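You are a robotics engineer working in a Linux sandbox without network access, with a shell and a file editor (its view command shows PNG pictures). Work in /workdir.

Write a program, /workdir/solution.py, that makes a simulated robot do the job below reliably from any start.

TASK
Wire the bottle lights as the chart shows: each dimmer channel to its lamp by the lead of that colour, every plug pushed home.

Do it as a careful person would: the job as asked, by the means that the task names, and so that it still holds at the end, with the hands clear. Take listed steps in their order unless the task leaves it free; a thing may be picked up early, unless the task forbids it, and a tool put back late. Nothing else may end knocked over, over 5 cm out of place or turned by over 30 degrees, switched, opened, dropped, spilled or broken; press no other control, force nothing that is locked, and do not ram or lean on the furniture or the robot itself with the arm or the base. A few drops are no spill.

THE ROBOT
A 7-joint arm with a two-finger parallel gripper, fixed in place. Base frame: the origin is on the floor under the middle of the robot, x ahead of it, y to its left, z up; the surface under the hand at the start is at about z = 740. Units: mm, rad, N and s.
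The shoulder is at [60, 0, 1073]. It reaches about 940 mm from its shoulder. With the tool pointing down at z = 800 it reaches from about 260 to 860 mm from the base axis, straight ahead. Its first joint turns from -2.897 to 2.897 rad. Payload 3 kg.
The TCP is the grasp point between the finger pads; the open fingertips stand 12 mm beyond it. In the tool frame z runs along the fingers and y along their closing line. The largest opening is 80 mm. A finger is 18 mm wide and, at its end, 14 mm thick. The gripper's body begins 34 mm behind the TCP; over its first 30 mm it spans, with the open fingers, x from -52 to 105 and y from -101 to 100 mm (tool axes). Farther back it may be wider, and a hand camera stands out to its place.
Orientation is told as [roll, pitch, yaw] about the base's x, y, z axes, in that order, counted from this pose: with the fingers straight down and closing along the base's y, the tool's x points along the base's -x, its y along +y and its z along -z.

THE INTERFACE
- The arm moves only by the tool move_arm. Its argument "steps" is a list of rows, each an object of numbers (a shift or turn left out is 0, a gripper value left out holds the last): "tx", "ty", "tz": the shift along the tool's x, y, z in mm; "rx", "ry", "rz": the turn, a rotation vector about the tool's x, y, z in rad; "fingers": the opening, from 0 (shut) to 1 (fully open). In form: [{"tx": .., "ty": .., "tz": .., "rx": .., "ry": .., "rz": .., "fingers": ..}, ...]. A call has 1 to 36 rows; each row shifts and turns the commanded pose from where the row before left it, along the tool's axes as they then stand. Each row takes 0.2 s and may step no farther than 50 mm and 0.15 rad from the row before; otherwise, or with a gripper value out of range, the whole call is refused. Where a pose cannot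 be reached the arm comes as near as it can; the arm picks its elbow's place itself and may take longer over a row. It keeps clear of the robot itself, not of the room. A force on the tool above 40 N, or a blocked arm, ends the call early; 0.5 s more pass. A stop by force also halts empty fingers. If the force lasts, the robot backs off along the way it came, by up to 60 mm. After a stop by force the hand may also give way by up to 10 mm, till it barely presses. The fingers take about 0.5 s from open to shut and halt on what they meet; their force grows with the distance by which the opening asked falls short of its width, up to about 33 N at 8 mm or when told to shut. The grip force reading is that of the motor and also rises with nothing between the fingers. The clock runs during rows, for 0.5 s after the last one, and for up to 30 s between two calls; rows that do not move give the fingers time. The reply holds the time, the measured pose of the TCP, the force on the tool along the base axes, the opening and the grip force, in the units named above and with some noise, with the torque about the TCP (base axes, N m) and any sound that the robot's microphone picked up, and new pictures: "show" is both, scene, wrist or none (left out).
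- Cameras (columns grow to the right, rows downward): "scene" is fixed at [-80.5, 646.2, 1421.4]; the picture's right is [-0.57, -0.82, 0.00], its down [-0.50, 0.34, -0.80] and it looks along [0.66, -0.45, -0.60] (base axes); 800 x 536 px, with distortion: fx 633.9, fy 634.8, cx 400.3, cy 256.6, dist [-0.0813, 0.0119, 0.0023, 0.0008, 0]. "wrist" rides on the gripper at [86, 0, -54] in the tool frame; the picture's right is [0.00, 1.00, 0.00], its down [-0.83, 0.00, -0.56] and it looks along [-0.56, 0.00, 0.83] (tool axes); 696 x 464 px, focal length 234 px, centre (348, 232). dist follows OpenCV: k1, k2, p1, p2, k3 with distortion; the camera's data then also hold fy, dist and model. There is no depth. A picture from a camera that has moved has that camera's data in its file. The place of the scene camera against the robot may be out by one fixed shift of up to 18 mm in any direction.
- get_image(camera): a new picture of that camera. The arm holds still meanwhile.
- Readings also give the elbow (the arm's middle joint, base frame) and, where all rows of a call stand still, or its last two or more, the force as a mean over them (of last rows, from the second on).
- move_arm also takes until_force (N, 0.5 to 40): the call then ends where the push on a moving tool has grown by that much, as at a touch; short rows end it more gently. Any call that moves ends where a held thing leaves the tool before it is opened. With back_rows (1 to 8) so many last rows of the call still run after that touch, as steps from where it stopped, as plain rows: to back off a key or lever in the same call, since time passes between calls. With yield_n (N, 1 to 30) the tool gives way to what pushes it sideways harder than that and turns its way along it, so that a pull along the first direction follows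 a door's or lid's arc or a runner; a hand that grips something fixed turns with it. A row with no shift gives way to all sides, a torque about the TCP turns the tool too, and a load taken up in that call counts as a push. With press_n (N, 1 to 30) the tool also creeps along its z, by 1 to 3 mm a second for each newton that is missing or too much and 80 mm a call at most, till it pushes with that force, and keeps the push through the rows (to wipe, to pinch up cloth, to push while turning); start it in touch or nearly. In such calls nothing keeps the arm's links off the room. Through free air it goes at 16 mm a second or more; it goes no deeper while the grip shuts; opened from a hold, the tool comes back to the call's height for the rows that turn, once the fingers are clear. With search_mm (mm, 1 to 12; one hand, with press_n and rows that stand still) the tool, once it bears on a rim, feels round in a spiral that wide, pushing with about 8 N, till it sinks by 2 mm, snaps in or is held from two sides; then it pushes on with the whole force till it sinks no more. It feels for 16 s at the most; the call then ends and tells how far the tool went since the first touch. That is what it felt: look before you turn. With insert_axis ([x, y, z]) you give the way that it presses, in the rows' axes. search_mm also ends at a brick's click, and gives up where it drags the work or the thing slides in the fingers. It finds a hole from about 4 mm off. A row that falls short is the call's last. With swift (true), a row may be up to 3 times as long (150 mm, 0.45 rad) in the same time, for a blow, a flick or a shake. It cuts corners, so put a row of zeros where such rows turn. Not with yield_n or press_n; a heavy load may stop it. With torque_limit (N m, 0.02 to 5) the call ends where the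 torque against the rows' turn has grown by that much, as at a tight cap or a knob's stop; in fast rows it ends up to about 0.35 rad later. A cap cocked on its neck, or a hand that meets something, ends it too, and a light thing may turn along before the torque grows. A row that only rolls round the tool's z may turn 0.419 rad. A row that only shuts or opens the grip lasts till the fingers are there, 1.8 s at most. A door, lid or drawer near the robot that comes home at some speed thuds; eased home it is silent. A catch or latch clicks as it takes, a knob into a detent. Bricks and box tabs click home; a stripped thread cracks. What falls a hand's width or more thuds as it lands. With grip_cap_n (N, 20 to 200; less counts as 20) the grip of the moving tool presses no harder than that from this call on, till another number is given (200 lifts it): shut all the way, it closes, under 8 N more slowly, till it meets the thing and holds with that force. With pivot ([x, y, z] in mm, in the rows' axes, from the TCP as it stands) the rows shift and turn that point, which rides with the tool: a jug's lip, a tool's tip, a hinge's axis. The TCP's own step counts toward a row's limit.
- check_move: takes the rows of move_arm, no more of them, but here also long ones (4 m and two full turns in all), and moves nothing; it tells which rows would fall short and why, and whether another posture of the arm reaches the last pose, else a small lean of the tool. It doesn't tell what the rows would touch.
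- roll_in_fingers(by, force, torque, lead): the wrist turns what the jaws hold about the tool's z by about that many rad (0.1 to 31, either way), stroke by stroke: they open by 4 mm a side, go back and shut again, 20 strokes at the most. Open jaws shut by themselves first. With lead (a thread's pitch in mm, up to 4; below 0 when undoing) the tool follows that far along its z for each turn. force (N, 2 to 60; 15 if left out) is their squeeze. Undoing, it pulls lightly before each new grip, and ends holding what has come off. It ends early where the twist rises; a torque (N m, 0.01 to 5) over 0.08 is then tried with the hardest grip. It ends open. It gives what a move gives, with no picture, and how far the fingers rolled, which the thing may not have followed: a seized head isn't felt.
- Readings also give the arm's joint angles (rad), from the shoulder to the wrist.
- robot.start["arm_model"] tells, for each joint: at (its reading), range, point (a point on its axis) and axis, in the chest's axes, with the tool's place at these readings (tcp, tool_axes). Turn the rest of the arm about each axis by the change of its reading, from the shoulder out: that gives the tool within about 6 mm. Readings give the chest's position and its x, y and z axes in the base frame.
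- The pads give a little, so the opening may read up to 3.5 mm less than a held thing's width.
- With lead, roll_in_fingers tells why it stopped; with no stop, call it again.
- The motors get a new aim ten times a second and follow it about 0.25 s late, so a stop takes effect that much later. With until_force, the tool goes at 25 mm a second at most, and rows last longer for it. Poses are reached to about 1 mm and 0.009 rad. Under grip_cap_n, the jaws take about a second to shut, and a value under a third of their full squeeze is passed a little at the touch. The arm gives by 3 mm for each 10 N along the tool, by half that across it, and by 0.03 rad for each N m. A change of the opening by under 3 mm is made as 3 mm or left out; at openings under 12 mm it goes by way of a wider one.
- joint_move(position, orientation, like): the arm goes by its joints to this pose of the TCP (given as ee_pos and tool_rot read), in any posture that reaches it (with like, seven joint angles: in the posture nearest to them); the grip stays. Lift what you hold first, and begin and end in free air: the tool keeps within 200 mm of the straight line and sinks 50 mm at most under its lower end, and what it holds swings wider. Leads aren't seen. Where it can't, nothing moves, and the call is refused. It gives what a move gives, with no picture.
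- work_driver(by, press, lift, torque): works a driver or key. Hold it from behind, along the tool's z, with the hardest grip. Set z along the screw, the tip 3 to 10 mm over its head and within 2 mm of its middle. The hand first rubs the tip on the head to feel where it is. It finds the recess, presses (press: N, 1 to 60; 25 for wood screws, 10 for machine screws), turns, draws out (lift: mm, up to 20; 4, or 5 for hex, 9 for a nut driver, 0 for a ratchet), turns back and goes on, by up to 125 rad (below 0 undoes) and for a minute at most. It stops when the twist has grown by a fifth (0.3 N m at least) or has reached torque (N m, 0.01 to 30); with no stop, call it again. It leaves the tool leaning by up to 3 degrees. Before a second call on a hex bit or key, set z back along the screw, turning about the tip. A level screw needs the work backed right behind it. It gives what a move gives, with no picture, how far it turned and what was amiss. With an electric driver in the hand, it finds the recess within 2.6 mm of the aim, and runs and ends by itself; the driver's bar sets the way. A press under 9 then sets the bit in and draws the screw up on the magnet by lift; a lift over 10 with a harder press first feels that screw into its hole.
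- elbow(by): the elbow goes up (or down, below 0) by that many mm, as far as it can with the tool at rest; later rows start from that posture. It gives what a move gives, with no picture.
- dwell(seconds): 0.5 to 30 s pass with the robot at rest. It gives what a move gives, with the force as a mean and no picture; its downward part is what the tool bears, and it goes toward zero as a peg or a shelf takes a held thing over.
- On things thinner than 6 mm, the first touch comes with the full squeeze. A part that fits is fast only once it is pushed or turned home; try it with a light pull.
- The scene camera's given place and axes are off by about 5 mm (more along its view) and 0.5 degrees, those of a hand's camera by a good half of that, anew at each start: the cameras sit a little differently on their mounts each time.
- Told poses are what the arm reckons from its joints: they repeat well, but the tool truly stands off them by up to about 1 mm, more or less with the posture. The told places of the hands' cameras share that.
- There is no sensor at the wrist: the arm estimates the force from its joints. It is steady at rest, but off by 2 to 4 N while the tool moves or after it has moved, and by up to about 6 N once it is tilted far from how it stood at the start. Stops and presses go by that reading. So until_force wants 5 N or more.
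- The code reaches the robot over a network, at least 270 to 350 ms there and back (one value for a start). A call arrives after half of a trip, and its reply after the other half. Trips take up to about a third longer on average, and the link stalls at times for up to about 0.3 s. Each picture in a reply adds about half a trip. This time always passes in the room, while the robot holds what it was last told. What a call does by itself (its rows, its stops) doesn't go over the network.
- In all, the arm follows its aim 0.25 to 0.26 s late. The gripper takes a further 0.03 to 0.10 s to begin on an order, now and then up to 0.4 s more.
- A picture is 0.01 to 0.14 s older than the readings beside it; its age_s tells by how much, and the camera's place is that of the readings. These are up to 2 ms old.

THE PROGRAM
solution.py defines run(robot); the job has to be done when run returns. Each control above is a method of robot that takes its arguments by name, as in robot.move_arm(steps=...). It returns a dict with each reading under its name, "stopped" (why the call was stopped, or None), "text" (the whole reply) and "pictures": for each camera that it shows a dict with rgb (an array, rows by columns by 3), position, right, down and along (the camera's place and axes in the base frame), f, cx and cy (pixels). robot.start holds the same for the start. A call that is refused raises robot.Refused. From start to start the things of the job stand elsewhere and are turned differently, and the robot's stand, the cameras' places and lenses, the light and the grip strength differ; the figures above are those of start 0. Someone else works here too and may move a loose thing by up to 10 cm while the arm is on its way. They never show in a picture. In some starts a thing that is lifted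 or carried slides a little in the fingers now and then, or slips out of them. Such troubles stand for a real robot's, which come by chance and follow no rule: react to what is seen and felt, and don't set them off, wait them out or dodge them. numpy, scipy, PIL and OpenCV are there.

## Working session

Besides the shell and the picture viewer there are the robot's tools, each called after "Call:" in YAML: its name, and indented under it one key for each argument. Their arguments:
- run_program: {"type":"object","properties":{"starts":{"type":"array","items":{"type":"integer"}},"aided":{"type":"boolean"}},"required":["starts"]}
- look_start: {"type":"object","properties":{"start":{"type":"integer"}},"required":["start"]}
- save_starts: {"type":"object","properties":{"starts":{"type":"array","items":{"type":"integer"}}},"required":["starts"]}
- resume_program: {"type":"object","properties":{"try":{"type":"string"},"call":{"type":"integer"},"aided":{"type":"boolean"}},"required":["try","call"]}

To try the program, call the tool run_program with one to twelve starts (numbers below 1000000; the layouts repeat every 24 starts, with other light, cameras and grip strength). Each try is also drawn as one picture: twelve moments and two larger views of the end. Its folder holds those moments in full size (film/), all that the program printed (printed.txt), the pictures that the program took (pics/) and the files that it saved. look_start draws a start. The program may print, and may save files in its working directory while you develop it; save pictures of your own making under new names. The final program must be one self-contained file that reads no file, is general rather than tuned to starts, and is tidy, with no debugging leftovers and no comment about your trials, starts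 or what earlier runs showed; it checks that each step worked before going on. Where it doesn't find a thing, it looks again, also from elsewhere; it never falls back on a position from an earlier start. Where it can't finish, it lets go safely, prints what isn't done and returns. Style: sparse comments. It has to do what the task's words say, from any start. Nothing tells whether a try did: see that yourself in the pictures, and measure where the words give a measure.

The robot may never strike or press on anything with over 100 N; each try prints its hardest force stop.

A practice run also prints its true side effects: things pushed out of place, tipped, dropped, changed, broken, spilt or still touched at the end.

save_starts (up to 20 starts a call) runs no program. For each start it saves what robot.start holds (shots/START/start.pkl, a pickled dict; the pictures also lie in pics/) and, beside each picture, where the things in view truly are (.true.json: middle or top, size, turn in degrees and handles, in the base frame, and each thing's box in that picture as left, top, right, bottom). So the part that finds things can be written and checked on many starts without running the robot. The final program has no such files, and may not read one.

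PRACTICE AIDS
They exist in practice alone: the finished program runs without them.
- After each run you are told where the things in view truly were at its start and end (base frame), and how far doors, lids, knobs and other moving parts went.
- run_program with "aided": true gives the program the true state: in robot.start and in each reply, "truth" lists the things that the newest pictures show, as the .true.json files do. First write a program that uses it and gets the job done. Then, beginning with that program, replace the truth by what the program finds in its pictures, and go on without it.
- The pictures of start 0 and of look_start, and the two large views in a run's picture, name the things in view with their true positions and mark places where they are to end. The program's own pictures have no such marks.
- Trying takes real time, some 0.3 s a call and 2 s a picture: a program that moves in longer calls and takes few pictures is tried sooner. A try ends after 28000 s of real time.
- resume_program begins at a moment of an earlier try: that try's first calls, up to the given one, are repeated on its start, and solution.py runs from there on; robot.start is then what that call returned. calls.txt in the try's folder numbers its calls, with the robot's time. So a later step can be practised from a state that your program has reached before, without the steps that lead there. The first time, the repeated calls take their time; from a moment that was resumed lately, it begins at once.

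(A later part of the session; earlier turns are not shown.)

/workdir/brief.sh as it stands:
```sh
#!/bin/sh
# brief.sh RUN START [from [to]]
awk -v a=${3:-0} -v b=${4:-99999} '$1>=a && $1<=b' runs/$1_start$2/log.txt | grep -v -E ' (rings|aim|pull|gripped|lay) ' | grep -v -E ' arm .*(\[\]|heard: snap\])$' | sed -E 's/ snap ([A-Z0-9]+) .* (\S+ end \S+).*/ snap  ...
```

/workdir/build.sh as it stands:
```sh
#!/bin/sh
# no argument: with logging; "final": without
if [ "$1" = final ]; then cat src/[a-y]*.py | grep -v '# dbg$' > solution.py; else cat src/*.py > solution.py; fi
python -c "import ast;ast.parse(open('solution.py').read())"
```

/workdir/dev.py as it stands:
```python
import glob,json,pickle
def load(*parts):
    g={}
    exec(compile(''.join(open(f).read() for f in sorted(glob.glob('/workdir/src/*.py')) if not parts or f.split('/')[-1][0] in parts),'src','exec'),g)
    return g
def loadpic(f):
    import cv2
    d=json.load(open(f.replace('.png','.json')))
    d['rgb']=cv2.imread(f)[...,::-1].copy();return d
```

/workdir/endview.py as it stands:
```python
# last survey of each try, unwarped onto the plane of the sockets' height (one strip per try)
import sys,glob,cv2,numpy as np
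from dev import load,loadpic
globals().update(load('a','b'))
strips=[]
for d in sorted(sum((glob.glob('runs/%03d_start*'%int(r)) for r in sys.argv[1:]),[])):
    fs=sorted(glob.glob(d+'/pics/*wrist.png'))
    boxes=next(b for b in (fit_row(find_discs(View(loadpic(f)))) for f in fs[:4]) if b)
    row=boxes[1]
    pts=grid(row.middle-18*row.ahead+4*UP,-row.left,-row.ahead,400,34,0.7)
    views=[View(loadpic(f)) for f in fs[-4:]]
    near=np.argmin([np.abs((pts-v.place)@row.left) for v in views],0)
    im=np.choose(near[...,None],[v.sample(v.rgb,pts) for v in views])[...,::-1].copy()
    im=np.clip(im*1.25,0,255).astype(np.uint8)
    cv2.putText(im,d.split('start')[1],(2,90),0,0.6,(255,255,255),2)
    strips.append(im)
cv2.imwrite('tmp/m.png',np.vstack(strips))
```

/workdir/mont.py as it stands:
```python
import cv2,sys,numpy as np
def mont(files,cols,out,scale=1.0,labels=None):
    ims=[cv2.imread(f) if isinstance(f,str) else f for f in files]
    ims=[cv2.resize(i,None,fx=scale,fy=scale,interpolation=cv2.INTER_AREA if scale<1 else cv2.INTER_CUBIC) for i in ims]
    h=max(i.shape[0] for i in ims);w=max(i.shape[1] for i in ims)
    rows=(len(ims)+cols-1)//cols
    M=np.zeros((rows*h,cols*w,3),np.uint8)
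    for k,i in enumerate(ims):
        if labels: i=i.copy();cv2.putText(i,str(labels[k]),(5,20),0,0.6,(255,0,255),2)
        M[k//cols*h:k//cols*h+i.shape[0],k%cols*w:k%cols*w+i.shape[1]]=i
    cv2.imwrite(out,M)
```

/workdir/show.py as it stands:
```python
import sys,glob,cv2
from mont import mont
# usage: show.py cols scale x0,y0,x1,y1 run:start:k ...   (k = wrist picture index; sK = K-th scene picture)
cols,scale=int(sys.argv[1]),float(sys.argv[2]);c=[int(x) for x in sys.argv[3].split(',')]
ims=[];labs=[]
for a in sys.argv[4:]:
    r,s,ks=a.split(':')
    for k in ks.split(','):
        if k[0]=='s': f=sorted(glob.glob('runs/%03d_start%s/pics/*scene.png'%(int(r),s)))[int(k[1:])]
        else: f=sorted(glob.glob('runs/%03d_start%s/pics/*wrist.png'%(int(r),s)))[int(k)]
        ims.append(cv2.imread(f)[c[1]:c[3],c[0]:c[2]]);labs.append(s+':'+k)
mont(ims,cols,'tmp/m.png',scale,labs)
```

View /workdir/tmp/m.png

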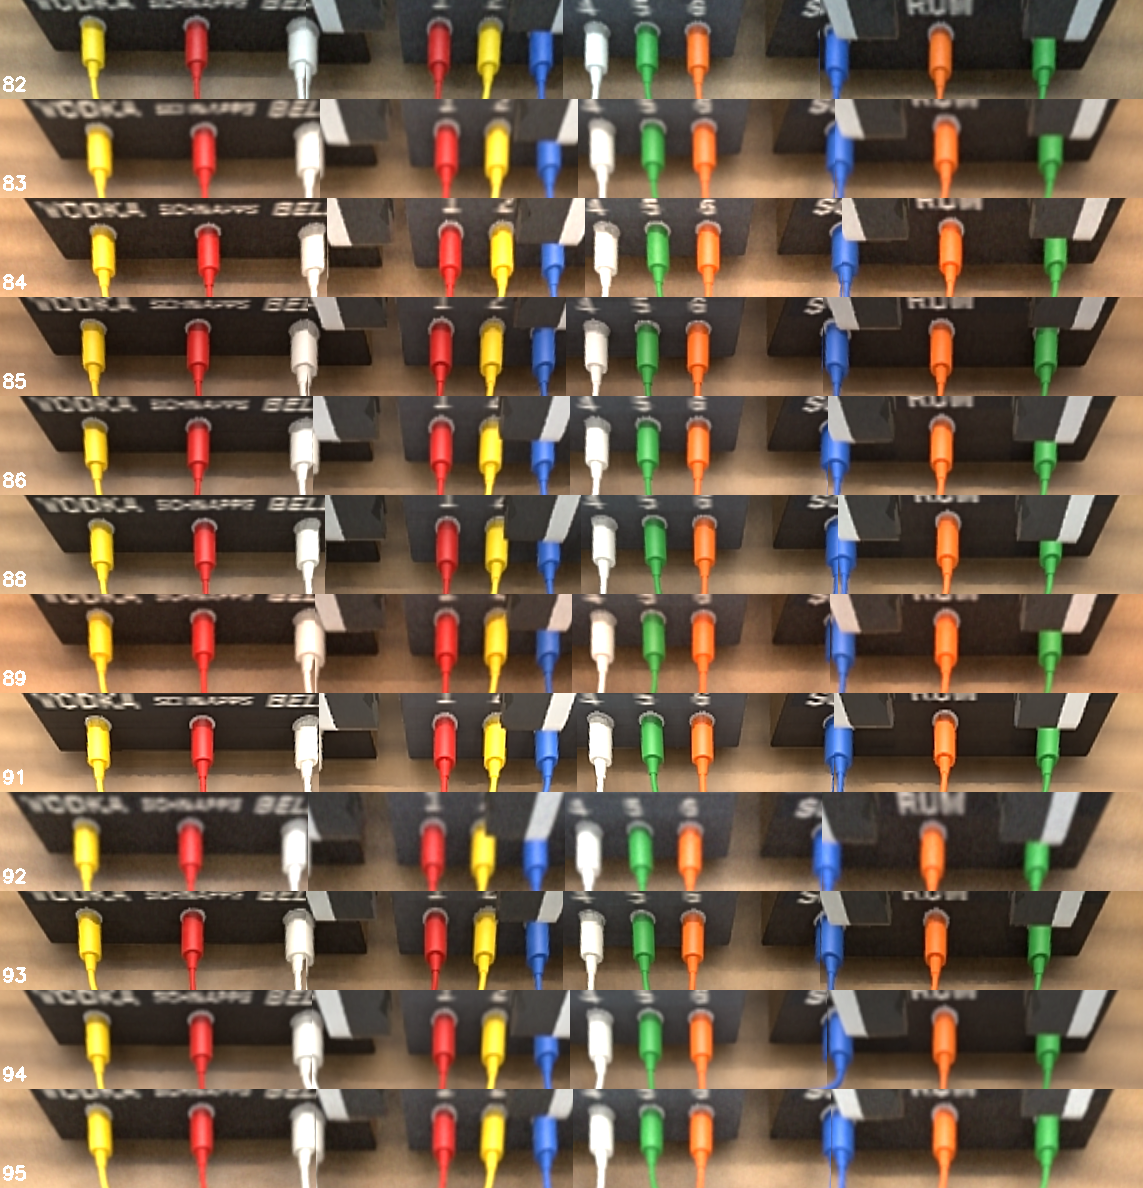

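```bash
cd /workdir && python endview.py 17 && W=200 ./brief.sh 018 94 570 700 | cut -c1-190; cp -r src tmp/src_v6; sh build.sh final; grep -c -E 'dbg|log\(|pickle|open\(' solution.py; wc -l solution.py; tail -48 solution.py
```

```text
587 #86 box 6 [0.13 0.32] 0.03
590 #87 hold orange 0.99 shift [0.32 0.68 0.70] pitch 4.30 -0.56 gap 13.60
603 #87 snap 6 8.4:9 end 8.4:10
618 #91 survey blue:[[-60 29 747 0 0.83] [-61 95 748 0 0.61]] green:[[-69 377 747 14 0.83] [-58 311 748 12 0.77]] 4
618 #91 move blue SODA 18.00 True
625 #94 grasp blue [-60.14 29.58] 747.58 pitch -0.81 match 0.96 0.98 cost 3.00 gap 21 [0.00 0.24 0.00]
640 #94 arm [564.21 247.23 900.00] [572.40 251.30 882.10] [2.10 0.90 -3.10] 13.60 [stopped in row 3: the force on the tool changed by as much as was asked
641 #94 held back [-0.60 1.00 -3.30] 13.60
642 #94 arm [564.21 247.23 900.00] [571.30 251.30 887.20] [4.70 1.60 -6.30] 13.60 [stopped in row 1: the force on the tool changed by as much as was asked
644 #94 held back [3.50 1.90 -5.70] 13.60
644 #94 SETBACK blue the lead is caught or has slipped out
655 #94 arm [509.21 192.46 762.00] [508.70 191.00 787.60] [1.40 -3.00 2.00] 13.80 [stopped in row 4: the force on the tool changed by as much as was asked
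674 #99 survey blue:[[-194 -6 748 -137 0.89] [-60 95 748 2 0.66]] green:[[-69 377 747 12 0.79] [-57 311 747 12 0.74]] 5
674 #99 move blue SODA 33.00 True
684 #102 grasp blue [-193.46 -6.06] 747.81 pitch -1.03 match 0.97 0.99 cost 18.00 gap 34.30 [0.45 0.23 0.00]
700 #102 elbow [1.22 0.18 -0.78 2.40 -0.16 0.69 1.97] [1.22 0.17 -0.78 2.40 -0.16 0.69 1.97] [-0.87 0.65 -0.50]
0
1222 solution.py
            colour, left = self.held.colour, self.in_row(arm.place)[1]
            for name in self.plugged[colour]:
                left += np.clip(self.in_row(self.socket(name))[1] - left, -110, 110)
            spot = self.open_spot(colour, -170, left, 40)
            height = max(arm.place[2], arm.SAFE_Z)
            arm.carry([(np.array([*arm.place[:2], height]), None),
                       (np.array([*spot[:2], height]), tool_axes(self.row.yaw, LEAN))])
            arm.go(np.array([*arm.place[:2], TABLE + 22]), until_force=7)
            gap = 34
        self.held = None
        arm.grip(gap)
        if arm.carry([(np.array([*arm.place[:2], max(arm.place[2], arm.SAFE_Z)]), None)]):
            arm.grip(80)

    def work(self):
        self.find_boxes()
        elsewhere = False
        for _ in range(self.ROUNDS):
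            colour = None
            try:
                self.survey(elsewhere)
                colour = self.next_colour()
                if not colour:
                    return
                if not self.loose[colour] and not elsewhere:
                    raise Setback('the plug is not in sight')
                self.advance(colour, self.loose[colour])
                elsewhere = False
            except (Setback, self.robot.Refused) as setback:
                if colour:
                    self.tries[colour] += 1
                    self.troubles[colour] = str(setback)
                elsewhere = not elsewhere
                self.let_go()

    def missing(self):
        return [f'the {colour} lead is not plugged into {name} ({self.troubles.get(colour, "not got to")})'
                for colour, names in CHART.items() for name in names if name not in self.plugged[colour]]


def run(robot):
    job = Job(robot)
    try:
        job.work()
    except (Setback, robot.Refused) as trouble:
        print('Stopped:', trouble)
        job.let_go()
    print('Not done: ' + '; '.join(job.missing()) if job.missing() else 'All twelve plugs are home.')
```

View /workdir/tmp/m.png

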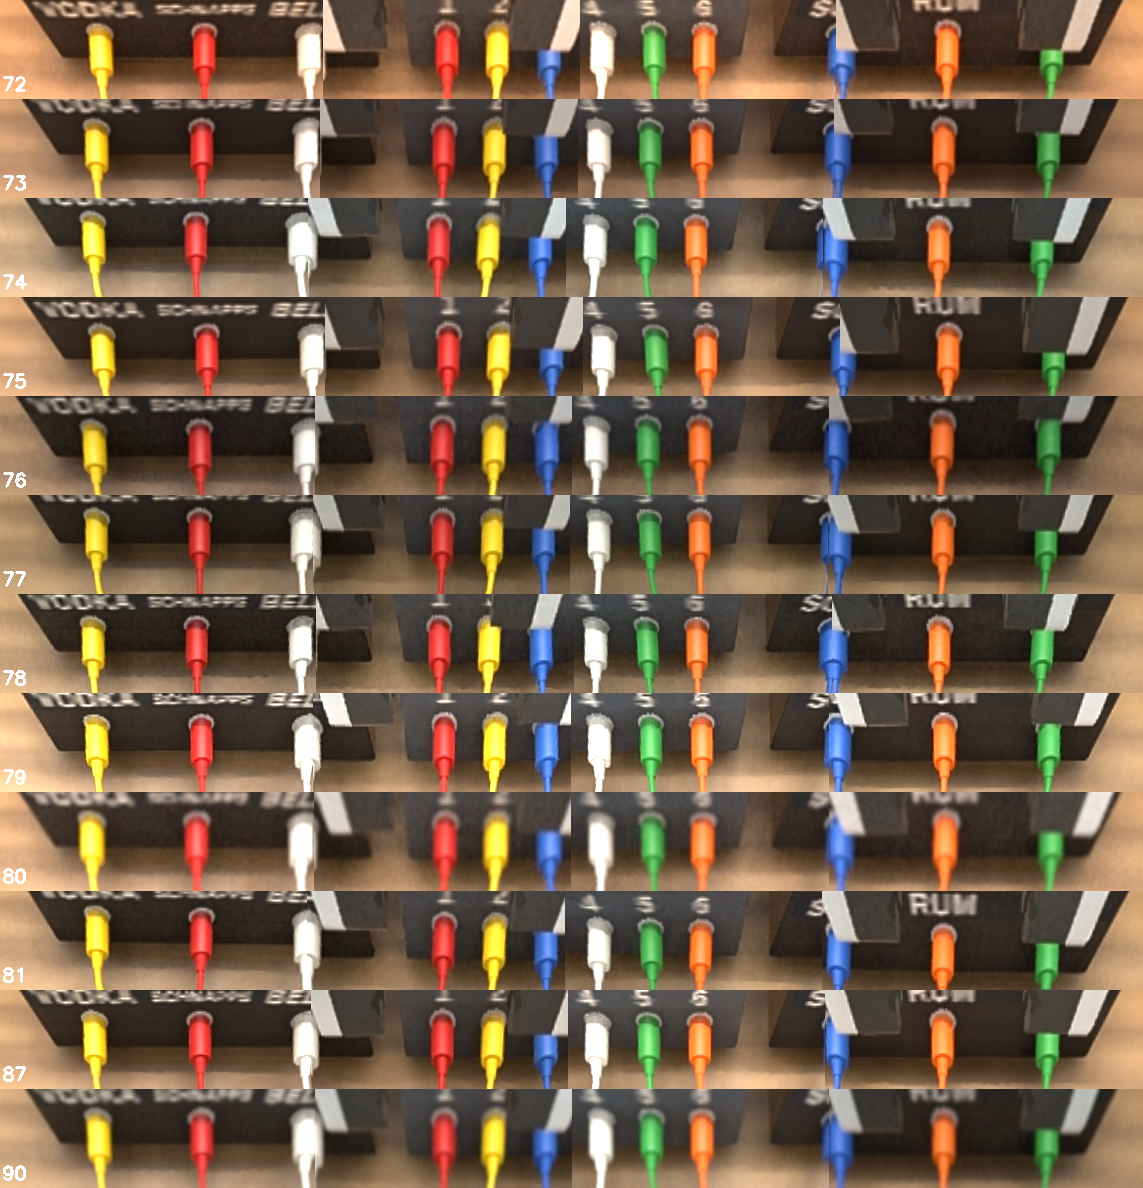

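Call:
run_program:
  starts: [120003,240015,360018,480022,600001,720007,840021,960011,24017,48012,72009,96019]

```text
start 120003: the program ran to its end; ended at 967 s after 451 calls; force stops 0; side effects: none; picture: runs/019_start120003/film.png
truly, at the start (base frame, mm): red lead middle [510.0, 414.0, 743.0]; red plug middle [465.0, 516.0, 747.0], turned 7.0 degrees; red plug middle [530.0, 523.0, 747.0], turned 7.0 degrees; yellow lead middle [91.0, 507.0, 746.0]; yellow plug middle [117.0, 612.0, 748.0], turned -29.0 degrees; yellow plug middle [173.0, 586.0, 748.0], turned -34.0 degrees; blue lead middle [170.0, 553.0, 743.0]; blue plug middle [203.0, 659.0, 747.0], turned -35.0 degrees; blue plug middle [259.0, 623.0, 747.0], turned -35.0 degrees; white lead middle [637.0, 353.0, 743.0]; white plug middle [596.0, 457.0, 747.0], turned 4.0 degrees; white plug middle [662.0, 462.0, 747.0], turned 4.0 degrees; green lead middle [45.0, 539.0, 743.0]; green plug middle [-14.0, 630.0, 747.0], turned 10.0 degrees; green plug middle [50.0, 654.0, 747.0], turned 15.0 degrees; orange lead middle [349.0, 498.0, 743.0]
truly, at the end (base frame, mm): red lead middle [151.0, 615.0, 770.0]; red plug middle [262.0, 682.0, 776.0], turned -16.0 degrees; red plug middle [98.0, 725.0, 776.0], turned 166.0 degrees; yellow lead middle [143.0, 638.0, 759.0]; yellow plug middle [27.0, 744.0, 776.0], turned -14.0 degrees; yellow plug middle [296.0, 672.0, 776.0], turned -17.0 degrees; blue lead middle [414.0, 546.0, 757.0]; blue plug middle [332.0, 663.0, 776.0], turned -14.0 degrees; blue plug middle [529.0, 610.0, 776.0], turned -16.0 degrees; white lead middle [241.0, 600.0, 767.0]; white plug middle [366.0, 653.0, 776.0], turned -16.0 degrees; white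 plug middle [170.0, 706.0, 776.0], turned 166.0 degrees; green lead middle [516.0, 546.0, 769.0]; green plug middle [401.0, 644.0, 776.0], turned 165.0 degrees; orange lead middle [476.0, 535.0, 767.0]; orange plug middle [600.0, 591.0, 776.0], turned -16.0 degrees
All twelve plugs are home.

start 240015: the program ran to its end; ended at 1240 s after 571 calls; force stops 0; side effects: none; picture: runs/019_start240015/film.png
truly, at the start (base frame, mm): red lead middle [501.0, 380.0, 744.0]; red plug middle [577.0, 471.0, 747.0], turned -53.0 degrees; red plug middle [597.0, 414.0, 747.0], turned -47.0 degrees; yellow lead middle [166.0, 462.0, 744.0]; yellow plug middle [184.0, 568.0, 747.0], turned -30.0 degrees; yellow plug middle [246.0, 544.0, 747.0], turned -30.0 degrees; blue lead middle [298.0, 467.0, 743.0]; blue plug middle [308.0, 578.0, 747.0], turned -23.0 degrees; blue plug middle [368.0, 552.0, 747.0], turned -23.0 degrees; white lead middle [730.0, 330.0, 743.0]; white plug middle [683.0, 431.0, 747.0], turned 8.0 degrees; white plug middle [749.0, 440.0, 747.0], turned 8.0 degrees; green lead middle [87.0, 399.0, 741.0]; green plug middle [57.0, 507.0, 747.0], turned -2.0 degrees; green plug middle [127.0, 502.0, 748.0], turned 0.0 degrees; orange lead middle [434.0, 377.0, 744.0]
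truly, at the end (base frame, mm): red lead middle [225.0, 537.0, 758.0]; red plug middle [333.0, 609.0, 776.0], turned -15.0 degrees; yellow lead middle [214.0, 568.0, 758.0]; yellow plug middle [97.0, 674.0, 776.0], turned -14.0 degrees; yellow plug middle [367.0, 600.0, 776.0], turned -17.0 degrees; blue lead middle [483.0, 475.0, 756.0]; blue plug middle [403.0, 590.0, 775.0], turned -13.0 degrees; blue plug middle [599.0, 539.0, 775.0], turned -17.0 degrees; white lead middle [308.0, 526.0, 767.0]; white plug middle [437.0, 582.0, 776.0], turned -15.0 degrees; green lead middle [587.0, 487.0, 764.0]; green plug middle [742.0, 501.0, 776.0], turned -16.0 degrees; green plug middle [473.0, 572.0, 776.0], turned -14.0 degrees; orange lead middle [563.0, 452.0, 771.0]; orange plug middle [508.0, 564.0, 776.0], turned -20.0 degrees; orange plug middle [671.0, 520.0, 776.0], turned 165.0 degrees
All twelve plugs are home.

start 360018: the program ran to its end; ended at 1059 s after 479 calls; force stops 0; side effects: none; picture: runs/019_start360018/film.png
truly, at the start (base frame, mm): red lead middle [475.0, 341.0, 743.0]; red plug middle [485.0, 446.0, 748.0], turned -24.0 degrees; red plug middle [544.0, 433.0, 747.0], turned -23.0 degrees; yellow lead middle [201.0, 473.0, 744.0]; yellow plug middle [144.0, 572.0, 747.0], turned 15.0 degrees; yellow plug middle [205.0, 580.0, 747.0], turned 13.0 degrees; blue lead middle [279.0, 493.0, 745.0]; blue plug middle [279.0, 603.0, 747.0], turned -17.0 degrees; blue plug middle [342.0, 586.0, 747.0], turned -18.0 degrees; white lead middle [674.0, 395.0, 743.0]; white plug middle [637.0, 500.0, 747.0], turned 2.0 degrees; white plug middle [703.0, 502.0, 747.0], turned 2.0 degrees; green lead middle [26.0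, 451.0, 742.0]; green plug middle [19.0, 562.0, 747.0], turned -13.0 degrees; green plug middle [82.0, 547.0, 747.0], turned -13.0 degrees; orange lead middle [420.0, 413.0, 743.0]
truly, at the end (base frame, mm): red lead middle [192.0, 573.0, 758.0]; red plug middle [134.0, 690.0, 776.0], turned -14.0 degrees; red plug middle [297.0, 646.0, 776.0], turned -15.0 degrees; yellow lead middle [180.0, 616.0, 763.0]; yellow plug middle [332.0, 637.0, 776.0], turned -17.0 degrees; yellow plug middle [62.0, 709.0, 776.0], turned 167.0 degrees; blue lead middle [440.0, 511.0, 757.0]; blue plug middle [367.0, 627.0, 776.0], turned -13.0 degrees; blue plug middle [564.0, 575.0, 776.0], turned -17.0 degrees; white lead middle [276.0, 564.0, 767.0]; white plug middle [402.0, 618.0, 776.0], turned -15.0 degrees; white plug middle [205.0, 671.0, 776.0], turned 165.0 degrees; green lead middle [552.0, 502.0, 762.0]; green plug middle [436.0, 608.0, 776.0], turned -15.0 degrees; green plug middle [707.0, 536.0, 776.0], turned -16.0 degrees; orange lead middle [531.0, 483.0, 755.0]
All twelve plugs are home.

start 480022: the program ran to its end; ended at 1148 s after 525 calls; force stops 0; side effects: none; picture: runs/019_start480022/film.png
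truly, at the start (base frame, mm): red lead middle [565.0, 9.0, 744.0]; red plug middle [654.0, 76.0, 747.0], turned -70.0 degrees; red plug middle [676.0, 15.0, 747.0], turned -71.0 degrees; yellow lead middle [393.0, 334.0, 743.0]; yellow plug middle [477.0, 407.0, 747.0], turned -66.0 degrees; yellow plug middle [504.0, 347.0, 747.0], turned -66.0 degrees; blue lead middle [499.0, 246.0, 743.0]; blue plug middle [575.0, 328.0, 747.0], turned -60.0 degrees; blue plug middle [608.0, 271.0, 747.0], turned -60.0 degrees; white lead middle [632.0, -2.0, 743.0]; white plug middle [720.0, 67.0, 747.0], turned -69.0 degrees; white plug middle [744.0, 6.0, 747.0], turned -69.0 degrees; green lead middle [367.0, 473.0, 743.0]; green plug middle [427.0, 567.0, 747.0], turned -50.0 degrees; green plug middle [469.0, 516.0, 747.0], turned -50.0 degrees; orange lead middle [492.0, 156.0, 743.0]
truly, at the end (base frame, mm): red lead middle [490.0, 382.0, 769.0]; red plug middle [617.0, 346.0, 776.0], turned -61.0 degrees; red plug middle [532.0, 493.0, 776.0], turned 121.0 degrees; yellow lead middle [502.0, 400.0, 758.0]; yellow plug middle [495.0, 557.0, 776.0], turned -58.0 degrees; yellow plug middle [635.0, 316.0, 776.0], turned -63.0 degrees; blue lead middle [628.0, 154.0, 767.0]; blue plug middle [755.0, 107.0, 776.0], turned -61.0 degrees; blue plug middle [653.0, 284.0, 777.0], turned 123.0 degrees; white lead middle [548.0, 293.0, 775.0]; white plug middle [671.0, 253.0, 775.0], turned -61.0 degrees; white plug middle [569.0, 429.0, 776.0], turned 121.0 degrees; green lead middle [702.0, 70.0, 766.0]; green plug middle [829.0, -21.0, 776.0], turned -61.0 degrees; green plug middle [689.0, 222.0, 776.0], turned 120.0 degrees; orange lead middle [666.0, 68.0, 754.0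]
All twelve plugs are home.

start 600001: the program ran to its end; ended at 1059 s after 474 calls; force stops 0; side effects: none; picture: runs/019_start600001/film.png
truly, at the start (base frame, mm): red lead middle [645.0, 143.0, 745.0]; red plug middle [753.0, 163.0, 747.0], turned -95.0 degrees; red plug middle [748.0, 96.0, 747.0], turned -96.0 degrees; yellow lead middle [450.0, 396.0, 743.0]; yellow plug middle [536.0, 466.0, 747.0], turned -68.0 degrees; yellow plug middle [561.0, 405.0, 747.0], turned -68.0 degrees; blue lead middle [560.0, 291.0, 743.0]; blue plug middle [626.0, 380.0, 747.0], turned -54.0 degrees; blue plug middle [665.0, 327.0, 747.0], turned -54.0 degrees; white lead middle [751.0, -107.0, 743.0]; white plug middle [781.0, 1.0, 747.0], turned -33.0 degrees; white plug middle [837.0, -35.0, 747.0], turned -33.0 degrees; green lead middle [348.0, 466.0, 743.0]; green plug middle [424.0, 548.0, 747.0], turned -60.0 degrees; green plug middle [457.0, 491.0, 747.0], turned -60.0 degrees; orange lead middle [569.0, 201.0, 745.0]
truly, at the end (base frame, mm): red lead middle [536.0, 429.0, 756.0]; red plug middle [582.0, 544.0, 776.0], turned -60.0 degrees; red plug middle [667.0, 397.0, 776.0], turned -61.0 degrees; yellow lead middle [562.0, 458.0, 764.0]; yellow plug middle [685.0, 366.0, 776.0], turned -63.0 degrees; yellow plug middle [545.0, 608.0, 776.0], turned 121.0 degrees; blue lead middle [674.0, 198.0, 757.0]; blue plug middle [703.0, 333.0, 776.0], turned -58.0 degrees; blue plug middle [805.0, 158.0, 776.0], turned -61.0 degrees; white lead middle [591.0, 353.0, 767.0]; white plug middle [721.0, 303.0, 776.0], turned -61.0 degrees; white plug middle [618.0, 479.0, 776.0], turned 120.0 degrees; green lead middle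 [745.0, 114.0, 763.0]; green plug middle [739.0, 272.0, 776.0], turned -60.0 degrees; green plug middle [879.0, 29.0, 776.0], turned -61.0 degrees; orange lead middle [716.0, 118.0, 754.0]
All twelve plugs are home.

start 720007: the program ran to its end; ended at 925 s after 440 calls; force stops 0; side effects: none; picture: runs/019_start720007/film.png
truly, at the start (base frame, mm): red lead middle [614.0, 26.0, 743.0]; red plug middle [709.0, 86.0, 747.0], turned -75.0 degrees; red plug middle [725.0, 22.0, 747.0], turned -75.0 degrees; yellow lead middle [439.0, 320.0, 743.0]; yellow plug middle [517.0, 399.0, 747.0], turned -62.0 degrees; yellow plug middle [548.0, 341.0, 747.0], turned -62.0 degrees; blue lead middle [542.0, 261.0, 743.0]; blue plug middle [617.0, 344.0, 747.0], turned -59.0 degrees; blue plug middle [650.0, 288.0, 747.0], turned -59.0 degrees; white lead middle [767.0, -130.0, 743.0]; white plug middle [824.0, -34.0, 747.0], turned -48.0 degrees; white plug middle [868.0, -83.0, 747.0], turned -48.0 degrees; green lead middle [385.0, 548.0, 743.0]; green plug middle [493.0, 577.0, 747.0], turned -92.0 degrees; green plug middle [491.0, 511.0, 747.0], turned -92.0 degrees; orange lead middle [564.0, 141.0, 743.0]
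truly, at the end (base frame, mm): red lead middle [540.0, 371.0, 758.0]; red plug middle [582.0, 493.0, 776.0], turned -59.0 degrees; red plug middle [667.0, 347.0, 776.0], turned -61.0 degrees; yellow lead middle [553.0, 400.0, 762.0]; yellow plug middle [545.0, 557.0, 777.0], turned -57.0 degrees; yellow plug middle [685.0, 316.0, 776.0], turned -62.0 degrees; blue lead middle [672.0, 151.0, 757.0]; blue plug middle [703.0, 284.0, 776.0], turned -59.0 degrees; blue plug middle [805.0, 108.0, 776.0], turned -62.0 degrees; white lead middle [593.0, 306.0, 768.0]; white plug middle [721.0, 253.0, 776.0], turned -61.0 degrees; white plug middle [619.0, 429.0, 776.0], turned 121.0 degrees; green lead middle [746.0, 64.0, 762.0]; green plug middle [739.0, 222.0, 776.0], turned -59.0 degrees; orange lead middle [717.0, 67.0, 755.0]; orange plug middle [757.0, 190.0, 776.0], turned -59.0 degrees
All twelve plugs are home.

start 840021: the program ran to its end; ended at 1138 s after 504 calls; force stops 0; side effects: none; picture: runs/019_start840021/film.png
truly, at the start (base frame, mm): red lead middle [530.0, 338.0, 745.0]; red plug middle [465.0, 423.0, 747.0], turned 19.0 degrees; red plug middle [522.0, 452.0, 747.0], turned 16.0 degrees; yellow lead middle [105.0, 417.0, 745.0]; yellow plug middle [83.0, 512.0, 748.0], turned -153.0 degrees; yellow plug middle [135.0, 518.0, 747.0], turned 153.0 degrees; blue lead middle [255.0, 461.0, 743.0]; blue plug middle [235.0, 571.0, 747.0], turned -5.0 degrees; blue plug middle [299.0, 562.0, 747.0], turned -8.0 degrees; white lead middle [547.0, 301.0, 745.0]; white plug middle [578.0, 408.0, 748.0], turned -31.0 degrees; white plug middle [630.0, 375.0, 747.0], turned -36.0 degrees; green lead middle [22.0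, 475.0, 743.0]; green plug middle [4.0, 585.0, 747.0], turned -8.0 degrees; green plug middle [70.0, 576.0, 747.0], turned -8.0 degrees; orange lead middle [394.0, 393.0, 743.0]
truly, at the end (base frame, mm): red lead middle [721.0, 316.0, 746.0]; red plug middle [646.0, 381.0, 749.0], turned -116.0 degrees; red plug middle [657.0, 401.0, 748.0], turned -152.0 degrees; yellow lead middle [144.0, 570.0, 771.0]; yellow plug middle [26.0, 673.0, 776.0], turned 167.0 degrees; yellow plug middle [297.0, 601.0, 776.0], turned 165.0 degrees; blue lead middle [406.0, 476.0, 755.0]; blue plug middle [332.0, 591.0, 775.0], turned -14.0 degrees; blue plug middle [529.0, 539.0, 776.0], turned -16.0 degrees; white lead middle [242.0, 520.0, 757.0]; white plug middle [170.0, 635.0, 776.0], turned -14.0 degrees; white plug middle [366.0, 583.0, 776.0], turned -15.0 degrees; green lead middle [519.0, 475.0, 767.0]; green plug middle [671.0, 501.0, 776.0], turned -16.0 degrees; green plug middle [402.0, 573.0, 776.0], turned 166.0 degrees; orange lead middle [494.0, 448.0, 754.0]
Not done: the red lead is not plugged into 1 (the fingers met something); the red lead is not plugged into SCHNAPPS (the fingers met something)

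start 960011: the program ran to its end; ended at 932 s after 446 calls; force stops 0; side effects: none; picture: runs/019_start960011/film.png
truly, at the start (base frame, mm): red lead middle [583.0, 4.0, 743.0]; red plug middle [666.0, 79.0, 747.0], turned -66.0 degrees; red plug middle [694.0, 19.0, 747.0], turned -66.0 degrees; yellow lead middle [411.0, 276.0, 744.0]; yellow plug middle [433.0, 390.0, 747.0], turned -25.0 degrees; yellow plug middle [492.0, 348.0, 747.0], turned -31.0 degrees; blue lead middle [484.0, 290.0, 743.0]; blue plug middle [566.0, 365.0, 747.0], turned -64.0 degrees; blue plug middle [593.0, 308.0, 747.0], turned -65.0 degrees; white lead middle [714.0, -151.0, 743.0]; white plug middle [758.0, -49.0, 747.0], turned -41.0 degrees; white plug middle [808.0, -92.0, 747.0], turned -41.0 degrees; green lead middle [267.0, 437.0, 741.0]; green plug middle [372.0, 473.0, 747.0], turned -88.0 degrees; green plug middle [375.0, 408.0, 747.0], turned -88.0 degrees; orange lead middle [577.0, 105.0, 743.0]
truly, at the end (base frame, mm): red lead middle [492.0, 368.0, 759.0]; red plug middle [532.0, 493.0, 776.0], turned -58.0 degrees; red plug middle [617.0, 347.0, 776.0], turned -61.0 degrees; yellow lead middle [503.0, 401.0, 758.0]; yellow plug middle [495.0, 557.0, 776.0], turned -59.0 degrees; yellow plug middle [635.0, 316.0, 776.0], turned -62.0 degrees; blue lead middle [623.0, 150.0, 757.0]; blue plug middle [653.0, 284.0, 776.0], turned -59.0 degrees; blue plug middle [755.0, 108.0, 776.0], turned -62.0 degrees; white lead middle [540.0, 303.0, 767.0]; white plug middle [671.0, 253.0, 776.0], turned -61.0 degrees; white plug middle [569.0, 430.0, 776.0], turned 121.0 degrees; green lead middle [694.0, 64.0, 770.0]; green plug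 middle [689.0, 221.0, 776.0], turned -60.0 degrees; green plug middle [829.0, -21.0, 776.0], turned -61.0 degrees; orange lead middle [666.0, 82.0, 767.0]
All twelve plugs are home.

start 24017: the program ran to its end; ended at 993 s after 466 calls; force stops 0; side effects: none; picture: runs/019_start24017/film.png
truly, at the start (base frame, mm): red lead middle [516.0, 320.0, 743.0]; red plug middle [498.0, 430.0, 747.0], turned -8.0 degrees; red plug middle [563.0, 421.0, 747.0], turned -8.0 degrees; yellow lead middle [170.0, 369.0, 743.0]; yellow plug middle [141.0, 477.0, 747.0], turned -2.0 degrees; yellow plug middle [207.0, 474.0, 747.0], turned -2.0 degrees; blue lead middle [286.0, 424.0, 743.0]; blue plug middle [259.0, 532.0, 747.0], turned -3.0 degrees; blue plug middle [325.0, 528.0, 747.0], turned -3.0 degrees; white lead middle [660.0, 211.0, 741.0]; white plug middle [595.0, 301.0, 747.0], turned 18.0 degrees; white plug middle [657.0, 322.0, 747.0], turned 18.0 degrees; green lead middle [123.0, 477.0, 743.0]; green plug middle [118.0, 561.0, 747.0], turned 15.0 degrees; green plug middle [182.0, 577.0, 747.0], turned 15.0 degrees; orange lead middle [375.0, 372.0, 743.0]
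truly, at the end (base frame, mm): red lead middle [193.0, 503.0, 757.0]; red plug middle [133.0, 619.0, 776.0], turned -15.0 degrees; red plug middle [297.0, 575.0, 776.0], turned -15.0 degrees; yellow lead middle [177.0, 533.0, 757.0]; yellow plug middle [62.0, 638.0, 776.0], turned -14.0 degrees; yellow plug middle [331.0, 566.0, 776.0], turned -18.0 degrees; blue lead middle [442.0, 438.0, 766.0]; blue plug middle [367.0, 557.0, 776.0], turned -14.0 degrees; blue plug middle [564.0, 503.0, 776.0], turned -16.0 degrees; white lead middle [275.0, 492.0, 767.0]; white plug middle [401.0, 547.0, 776.0], turned -15.0 degrees; white plug middle [205.0, 600.0, 776.0], turned 165.0 degrees; green lead middle [549.0, 439.0, 771.0]; green plug middle [707.0, 466.0, 776.0], turned -16.0 degrees; green plug middle [437.0, 538.0, 776.0], turned -12.0 degrees; orange lead middle [513.0, 430.0, 765.0]
All twelve plugs are home.

start 48012: the program ran to its end; ended at 1042 s after 477 calls; force stops 0; side effects: none; picture: runs/019_start48012/film.png
truly, at the start (base frame, mm): red lead middle [625.0, 40.0, 743.0]; red plug middle [710.0, 112.0, 747.0], turned -66.0 degrees; red plug middle [736.0, 53.0, 747.0], turned -71.0 degrees; yellow lead middle [434.0, 309.0, 743.0]; yellow plug middle [516.0, 385.0, 747.0], turned -64.0 degrees; yellow plug middle [545.0, 326.0, 747.0], turned -64.0 degrees; blue lead middle [549.0, 246.0, 743.0]; blue plug middle [625.0, 328.0, 747.0], turned -60.0 degrees; blue plug middle [658.0, 271.0, 747.0], turned -60.0 degrees; white lead middle [700.0, -14.0, 743.0]; white plug middle [801.0, 32.0, 747.0], turned -84.0 degrees; white plug middle [809.0, -34.0, 747.0], turned -83.0 degrees; green lead middle [392.0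, 471.0, 743.0]; green plug middle [486.0, 530.0, 747.0], turned -75.0 degrees; green plug middle [503.0, 466.0, 747.0], turned -75.0 degrees; orange lead middle [611.0, 138.0, 743.0]
truly, at the end (base frame, mm): red lead middle [539.0, 386.0, 765.0]; red plug middle [666.0, 347.0, 776.0], turned -61.0 degrees; red plug middle [582.0, 493.0, 776.0], turned 120.0 degrees; yellow lead middle [552.0, 406.0, 777.0]; yellow plug middle [685.0, 316.0, 776.0], turned 123.0 degrees; yellow plug middle [545.0, 558.0, 777.0], turned 122.0 degrees; blue lead middle [678.0, 144.0, 755.0]; blue plug middle [703.0, 284.0, 775.0], turned -58.0 degrees; blue plug middle [805.0, 108.0, 776.0], turned -61.0 degrees; white lead middle [588.0, 295.0, 760.0]; white plug middle [619.0, 429.0, 776.0], turned -59.0 degrees; white plug middle [720.0, 253.0, 776.0], turned -61.0 degrees; green lead middle [751.0, 71.0, 770.0]; green plug middle [878.0, -20.0, 776.0], turned -61.0 degrees; green plug middle [739.0, 222.0, 776.0], turned 122.0 degrees; orange lead middle [715.0, 92.0, 767.0]
All twelve plugs are home.

start 72009: the program ran to its end; ended at 997 s after 446 calls; force stops 0; side effects: none; picture: runs/019_start72009/film.png
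truly, at the start (base frame, mm): red lead middle [607.0, -76.0, 743.0]; red plug middle [646.0, 29.0, 747.0], turned -38.0 degrees; red plug middle [698.0, -12.0, 747.0], turned -38.0 degrees; yellow lead middle [436.0, 305.0, 743.0]; yellow plug middle [512.0, 387.0, 747.0], turned -60.0 degrees; yellow plug middle [545.0, 330.0, 747.0], turned -60.0 degrees; blue lead middle [499.0, 196.0, 743.0]; blue plug middle [575.0, 278.0, 747.0], turned -60.0 degrees; blue plug middle [608.0, 221.0, 747.0], turned -60.0 degrees; white lead middle [695.0, -140.0, 743.0]; white plug middle [789.0, -80.0, 747.0], turned -75.0 degrees; white plug middle [806.0, -144.0, 747.0], turned -75.0 degrees; green lead middle [322.0, 332.0, 743.0]; green plug middle [372.0, 432.0, 747.0], turned -44.0 degrees; green plug middle [420.0, 386.0, 747.0], turned -44.0 degrees; orange lead middle [502.0, 87.0, 743.0]
truly, at the end (base frame, mm): red lead middle [494.0, 340.0, 766.0]; red plug middle [617.0, 297.0, 776.0], turned -61.0 degrees; red plug middle [532.0, 444.0, 776.0], turned 120.0 degrees; yellow lead middle [507.0, 354.0, 770.0]; yellow plug middle [635.0, 266.0, 776.0], turned -61.0 degrees; yellow plug middle [495.0, 507.0, 776.0], turned 122.0 degrees; blue lead middle [624.0, 99.0, 756.0]; blue plug middle [653.0, 234.0, 776.0], turned -59.0 degrees; blue plug middle [755.0, 58.0, 776.0], turned -60.0 degrees; white lead middle [539.0, 246.0, 760.0]; white plug middle [569.0, 380.0, 777.0], turned -60.0 degrees; white plug middle [671.0, 203.0, 776.0], turned -60.0 degrees; green lead middle [694.0, 14.0, 763.0]; green plug middle [689.0, 172.0, 776.0], turned -59.0 degrees; green plug middle [828.0, -70.0, 776.0], turned -62.0 degrees; orange lead middle [666.0, 18.0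, 755.0]
All twelve plugs are home.

start 96019: the program ran to its end; ended at 987 s after 452 calls; force stops 0; side effects: none; picture: runs/019_start96019/film.png
truly, at the start (base frame, mm): red lead middle [463.0, 303.0, 743.0]; red plug middle [505.0, 407.0, 747.0], turned -39.0 degrees; red plug middle [556.0, 365.0, 747.0], turned -39.0 degrees; yellow lead middle [126.0, 410.0, 744.0]; yellow plug middle [182.0, 507.0, 747.0], turned -45.0 degrees; yellow plug middle [225.0, 461.0, 747.0], turned -47.0 degrees; blue lead middle [288.0, 433.0, 744.0]; blue plug middle [249.0, 542.0, 747.0], turned -10.0 degrees; blue plug middle [314.0, 531.0, 747.0], turned -9.0 degrees; white lead middle [639.0, 321.0, 743.0]; white plug middle [664.0, 430.0, 747.0], turned -30.0 degrees; white plug middle [721.0, 396.0, 747.0], turned -30.0 degrees; green lead middle [65.0, 450.0, 744.0]; green plug middle [39.0, 557.0, 747.0], turned 1.0 degrees; green plug middle [89.0, 556.0, 747.0], turned 2.0 degrees; orange lead middle [307.0, 392.0, 743.0]
truly, at the end (base frame, mm): red lead middle [192.0, 503.0, 756.0]; red plug middle [133.0, 619.0, 776.0], turned -15.0 degrees; red plug middle [297.0, 575.0, 776.0], turned -16.0 degrees; yellow lead middle [179.0, 534.0, 757.0]; yellow plug middle [62.0, 638.0, 776.0], turned -15.0 degrees; yellow plug middle [332.0, 566.0, 776.0], turned -17.0 degrees; blue lead middle [428.0, 453.0, 763.0]; blue plug middle [564.0, 504.0, 776.0], turned -16.0 degrees; blue plug middle [367.0, 557.0, 776.0], turned 166.0 degrees; white lead middle [282.0, 482.0, 761.0]; white plug middle [205.0, 600.0, 776.0], turned -14.0 degrees; white plug middle [402.0, 547.0, 776.0], turned -15.0 degrees; green lead middle [554.0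, 437.0, 770.0]; green plug middle [707.0, 466.0, 776.0], turned -16.0 degrees; green plug middle [437.0, 538.0, 776.0], turned 167.0 degrees; orange lead middle [519.0, 422.0, 765.0]
All twelve plugs are home.
```

View /workdir/runs/019_start840021/film.png

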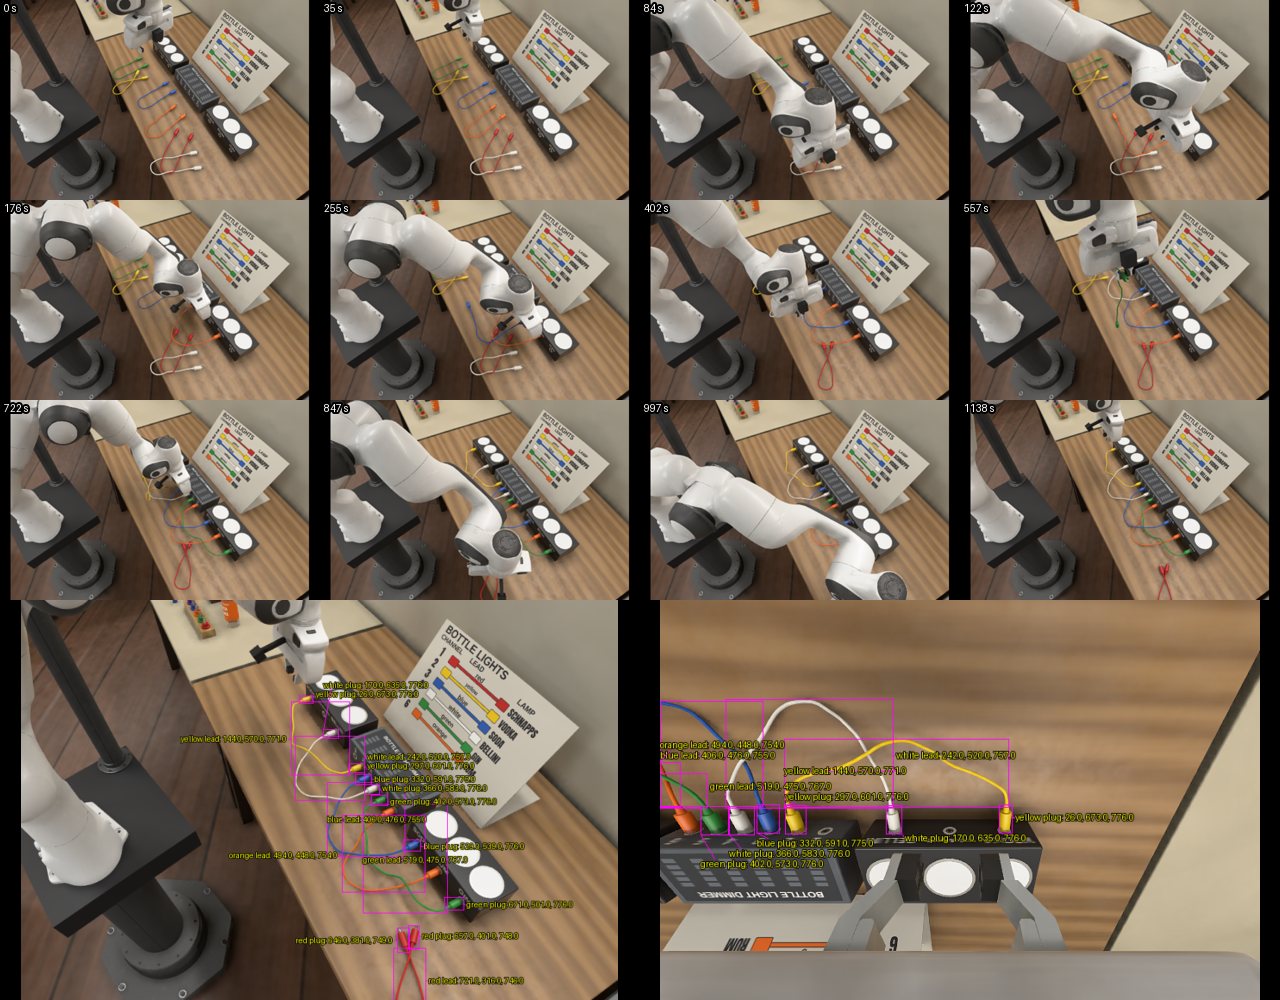

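```bash
cd /workdir; cp solution.py tmp/solution_v6_final.py; d=runs/019_start840021; ls $d; ls $d/pics | grep -c 'wrist.png'; head -5 $d/calls.txt | cut -c1-200; grep -n -i 'stop' $d/calls.txt | cut -c1-170 | head -40
```

```text
calls.txt
film
film.png
pics
printed.txt
solution.py
167
1 4.2 s move_arm
2 6.6 s move_arm
3 9.2 s move_arm
4 11.9 s move_arm
5 14.9 s move_arm
```

```bash
cd /workdir && python - <<'E'
import glob,json,numpy as np
fs=sorted(glob.glob('runs/019_start840021/pics/*wrist.json'))
print(' '.join('%d:%s:z%d'%(k,f.split('/')[-1][:3],json.load(open(f))['position'][2]) for k,f in enumerate(fs) if k>=108 and json.load(open(f))['position'][2]<950))
E
awk '$2>780' runs/019_start840021/calls.txt | awk '{printf "%s:%d%s ",$1,$2,($4=="move_arm"?"":$4)}' | cut -c1-1200
```

```text
112:421:z872 117:437:z872 122:454:z873 127:471:z900 128:472:z900 129:473:z857 135:487:z899 136:488:z898 137:489:z851 142:500:z871 147:517:z872 152:534:z900 153:535:z899 154:536:z852 160:548:z897 161:550:z896 162:551:z852
355:780 356:781 357:782 358:783 359:784 360:785 361:786 362:787 363:789 364:791 365:793 366:794 367:797 368:799 369:802 370:807 371:809 372:811 373:813 374:815 375:816 376:820 377:821 378:823 379:827 380:828 381:830 382:834 383:836 384:838 385:841 386:847 387:849 388:851 389:853 390:855 391:856 392:861 393:863 394:864 395:868 396:870 397:872 398:875 399:877 400:880 401:882 402:889 403:890 404:893 405:895 406:896 407:898 408:900 409:901 410:903 411:907 412:909 413:911 414:914 415:917 416:919 417:921 418:926 419:928 420:930 421:932 422:934 423:936 424:938 425:942 426:944 427:945 428:948 429:950 430:953 431:955 432:957 433:963 434:965 435:968 436:970 437:972 438:974 439:978 440:979 441:981 442:983 443:986 444:988 445:990 446:997 447:999 448:1001 449:1003 450:1005 451:1006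 452:1010 453:1011 454:1013 455:1017 456:1019 457:1020 458:1024 459:1026 460:1028 461:1031 462:1037 463:1039 464:1041 465:1043 466:1045 467:1046 468:1049 469:1050 470:1052 471:1056 472:1057 473:1059 474:1063 475:1065 476:1067 477:1070 478:1074 479:1076 480:1078 481:1080 482:1083 483:1085 484:1088 485:1090 486:1092 487:1095 488:1097 489:1099 490:1102 491:1104 492:1110 493:1112 494:1114 495:1115 496:1118 497:1120 498:11
```

```bash
cd /workdir && python show.py 4 0.55 100,0,600,464 19:840021:112,117,122,127,129,137,142,147,152,154,160,162
```

```text
(no output)
```

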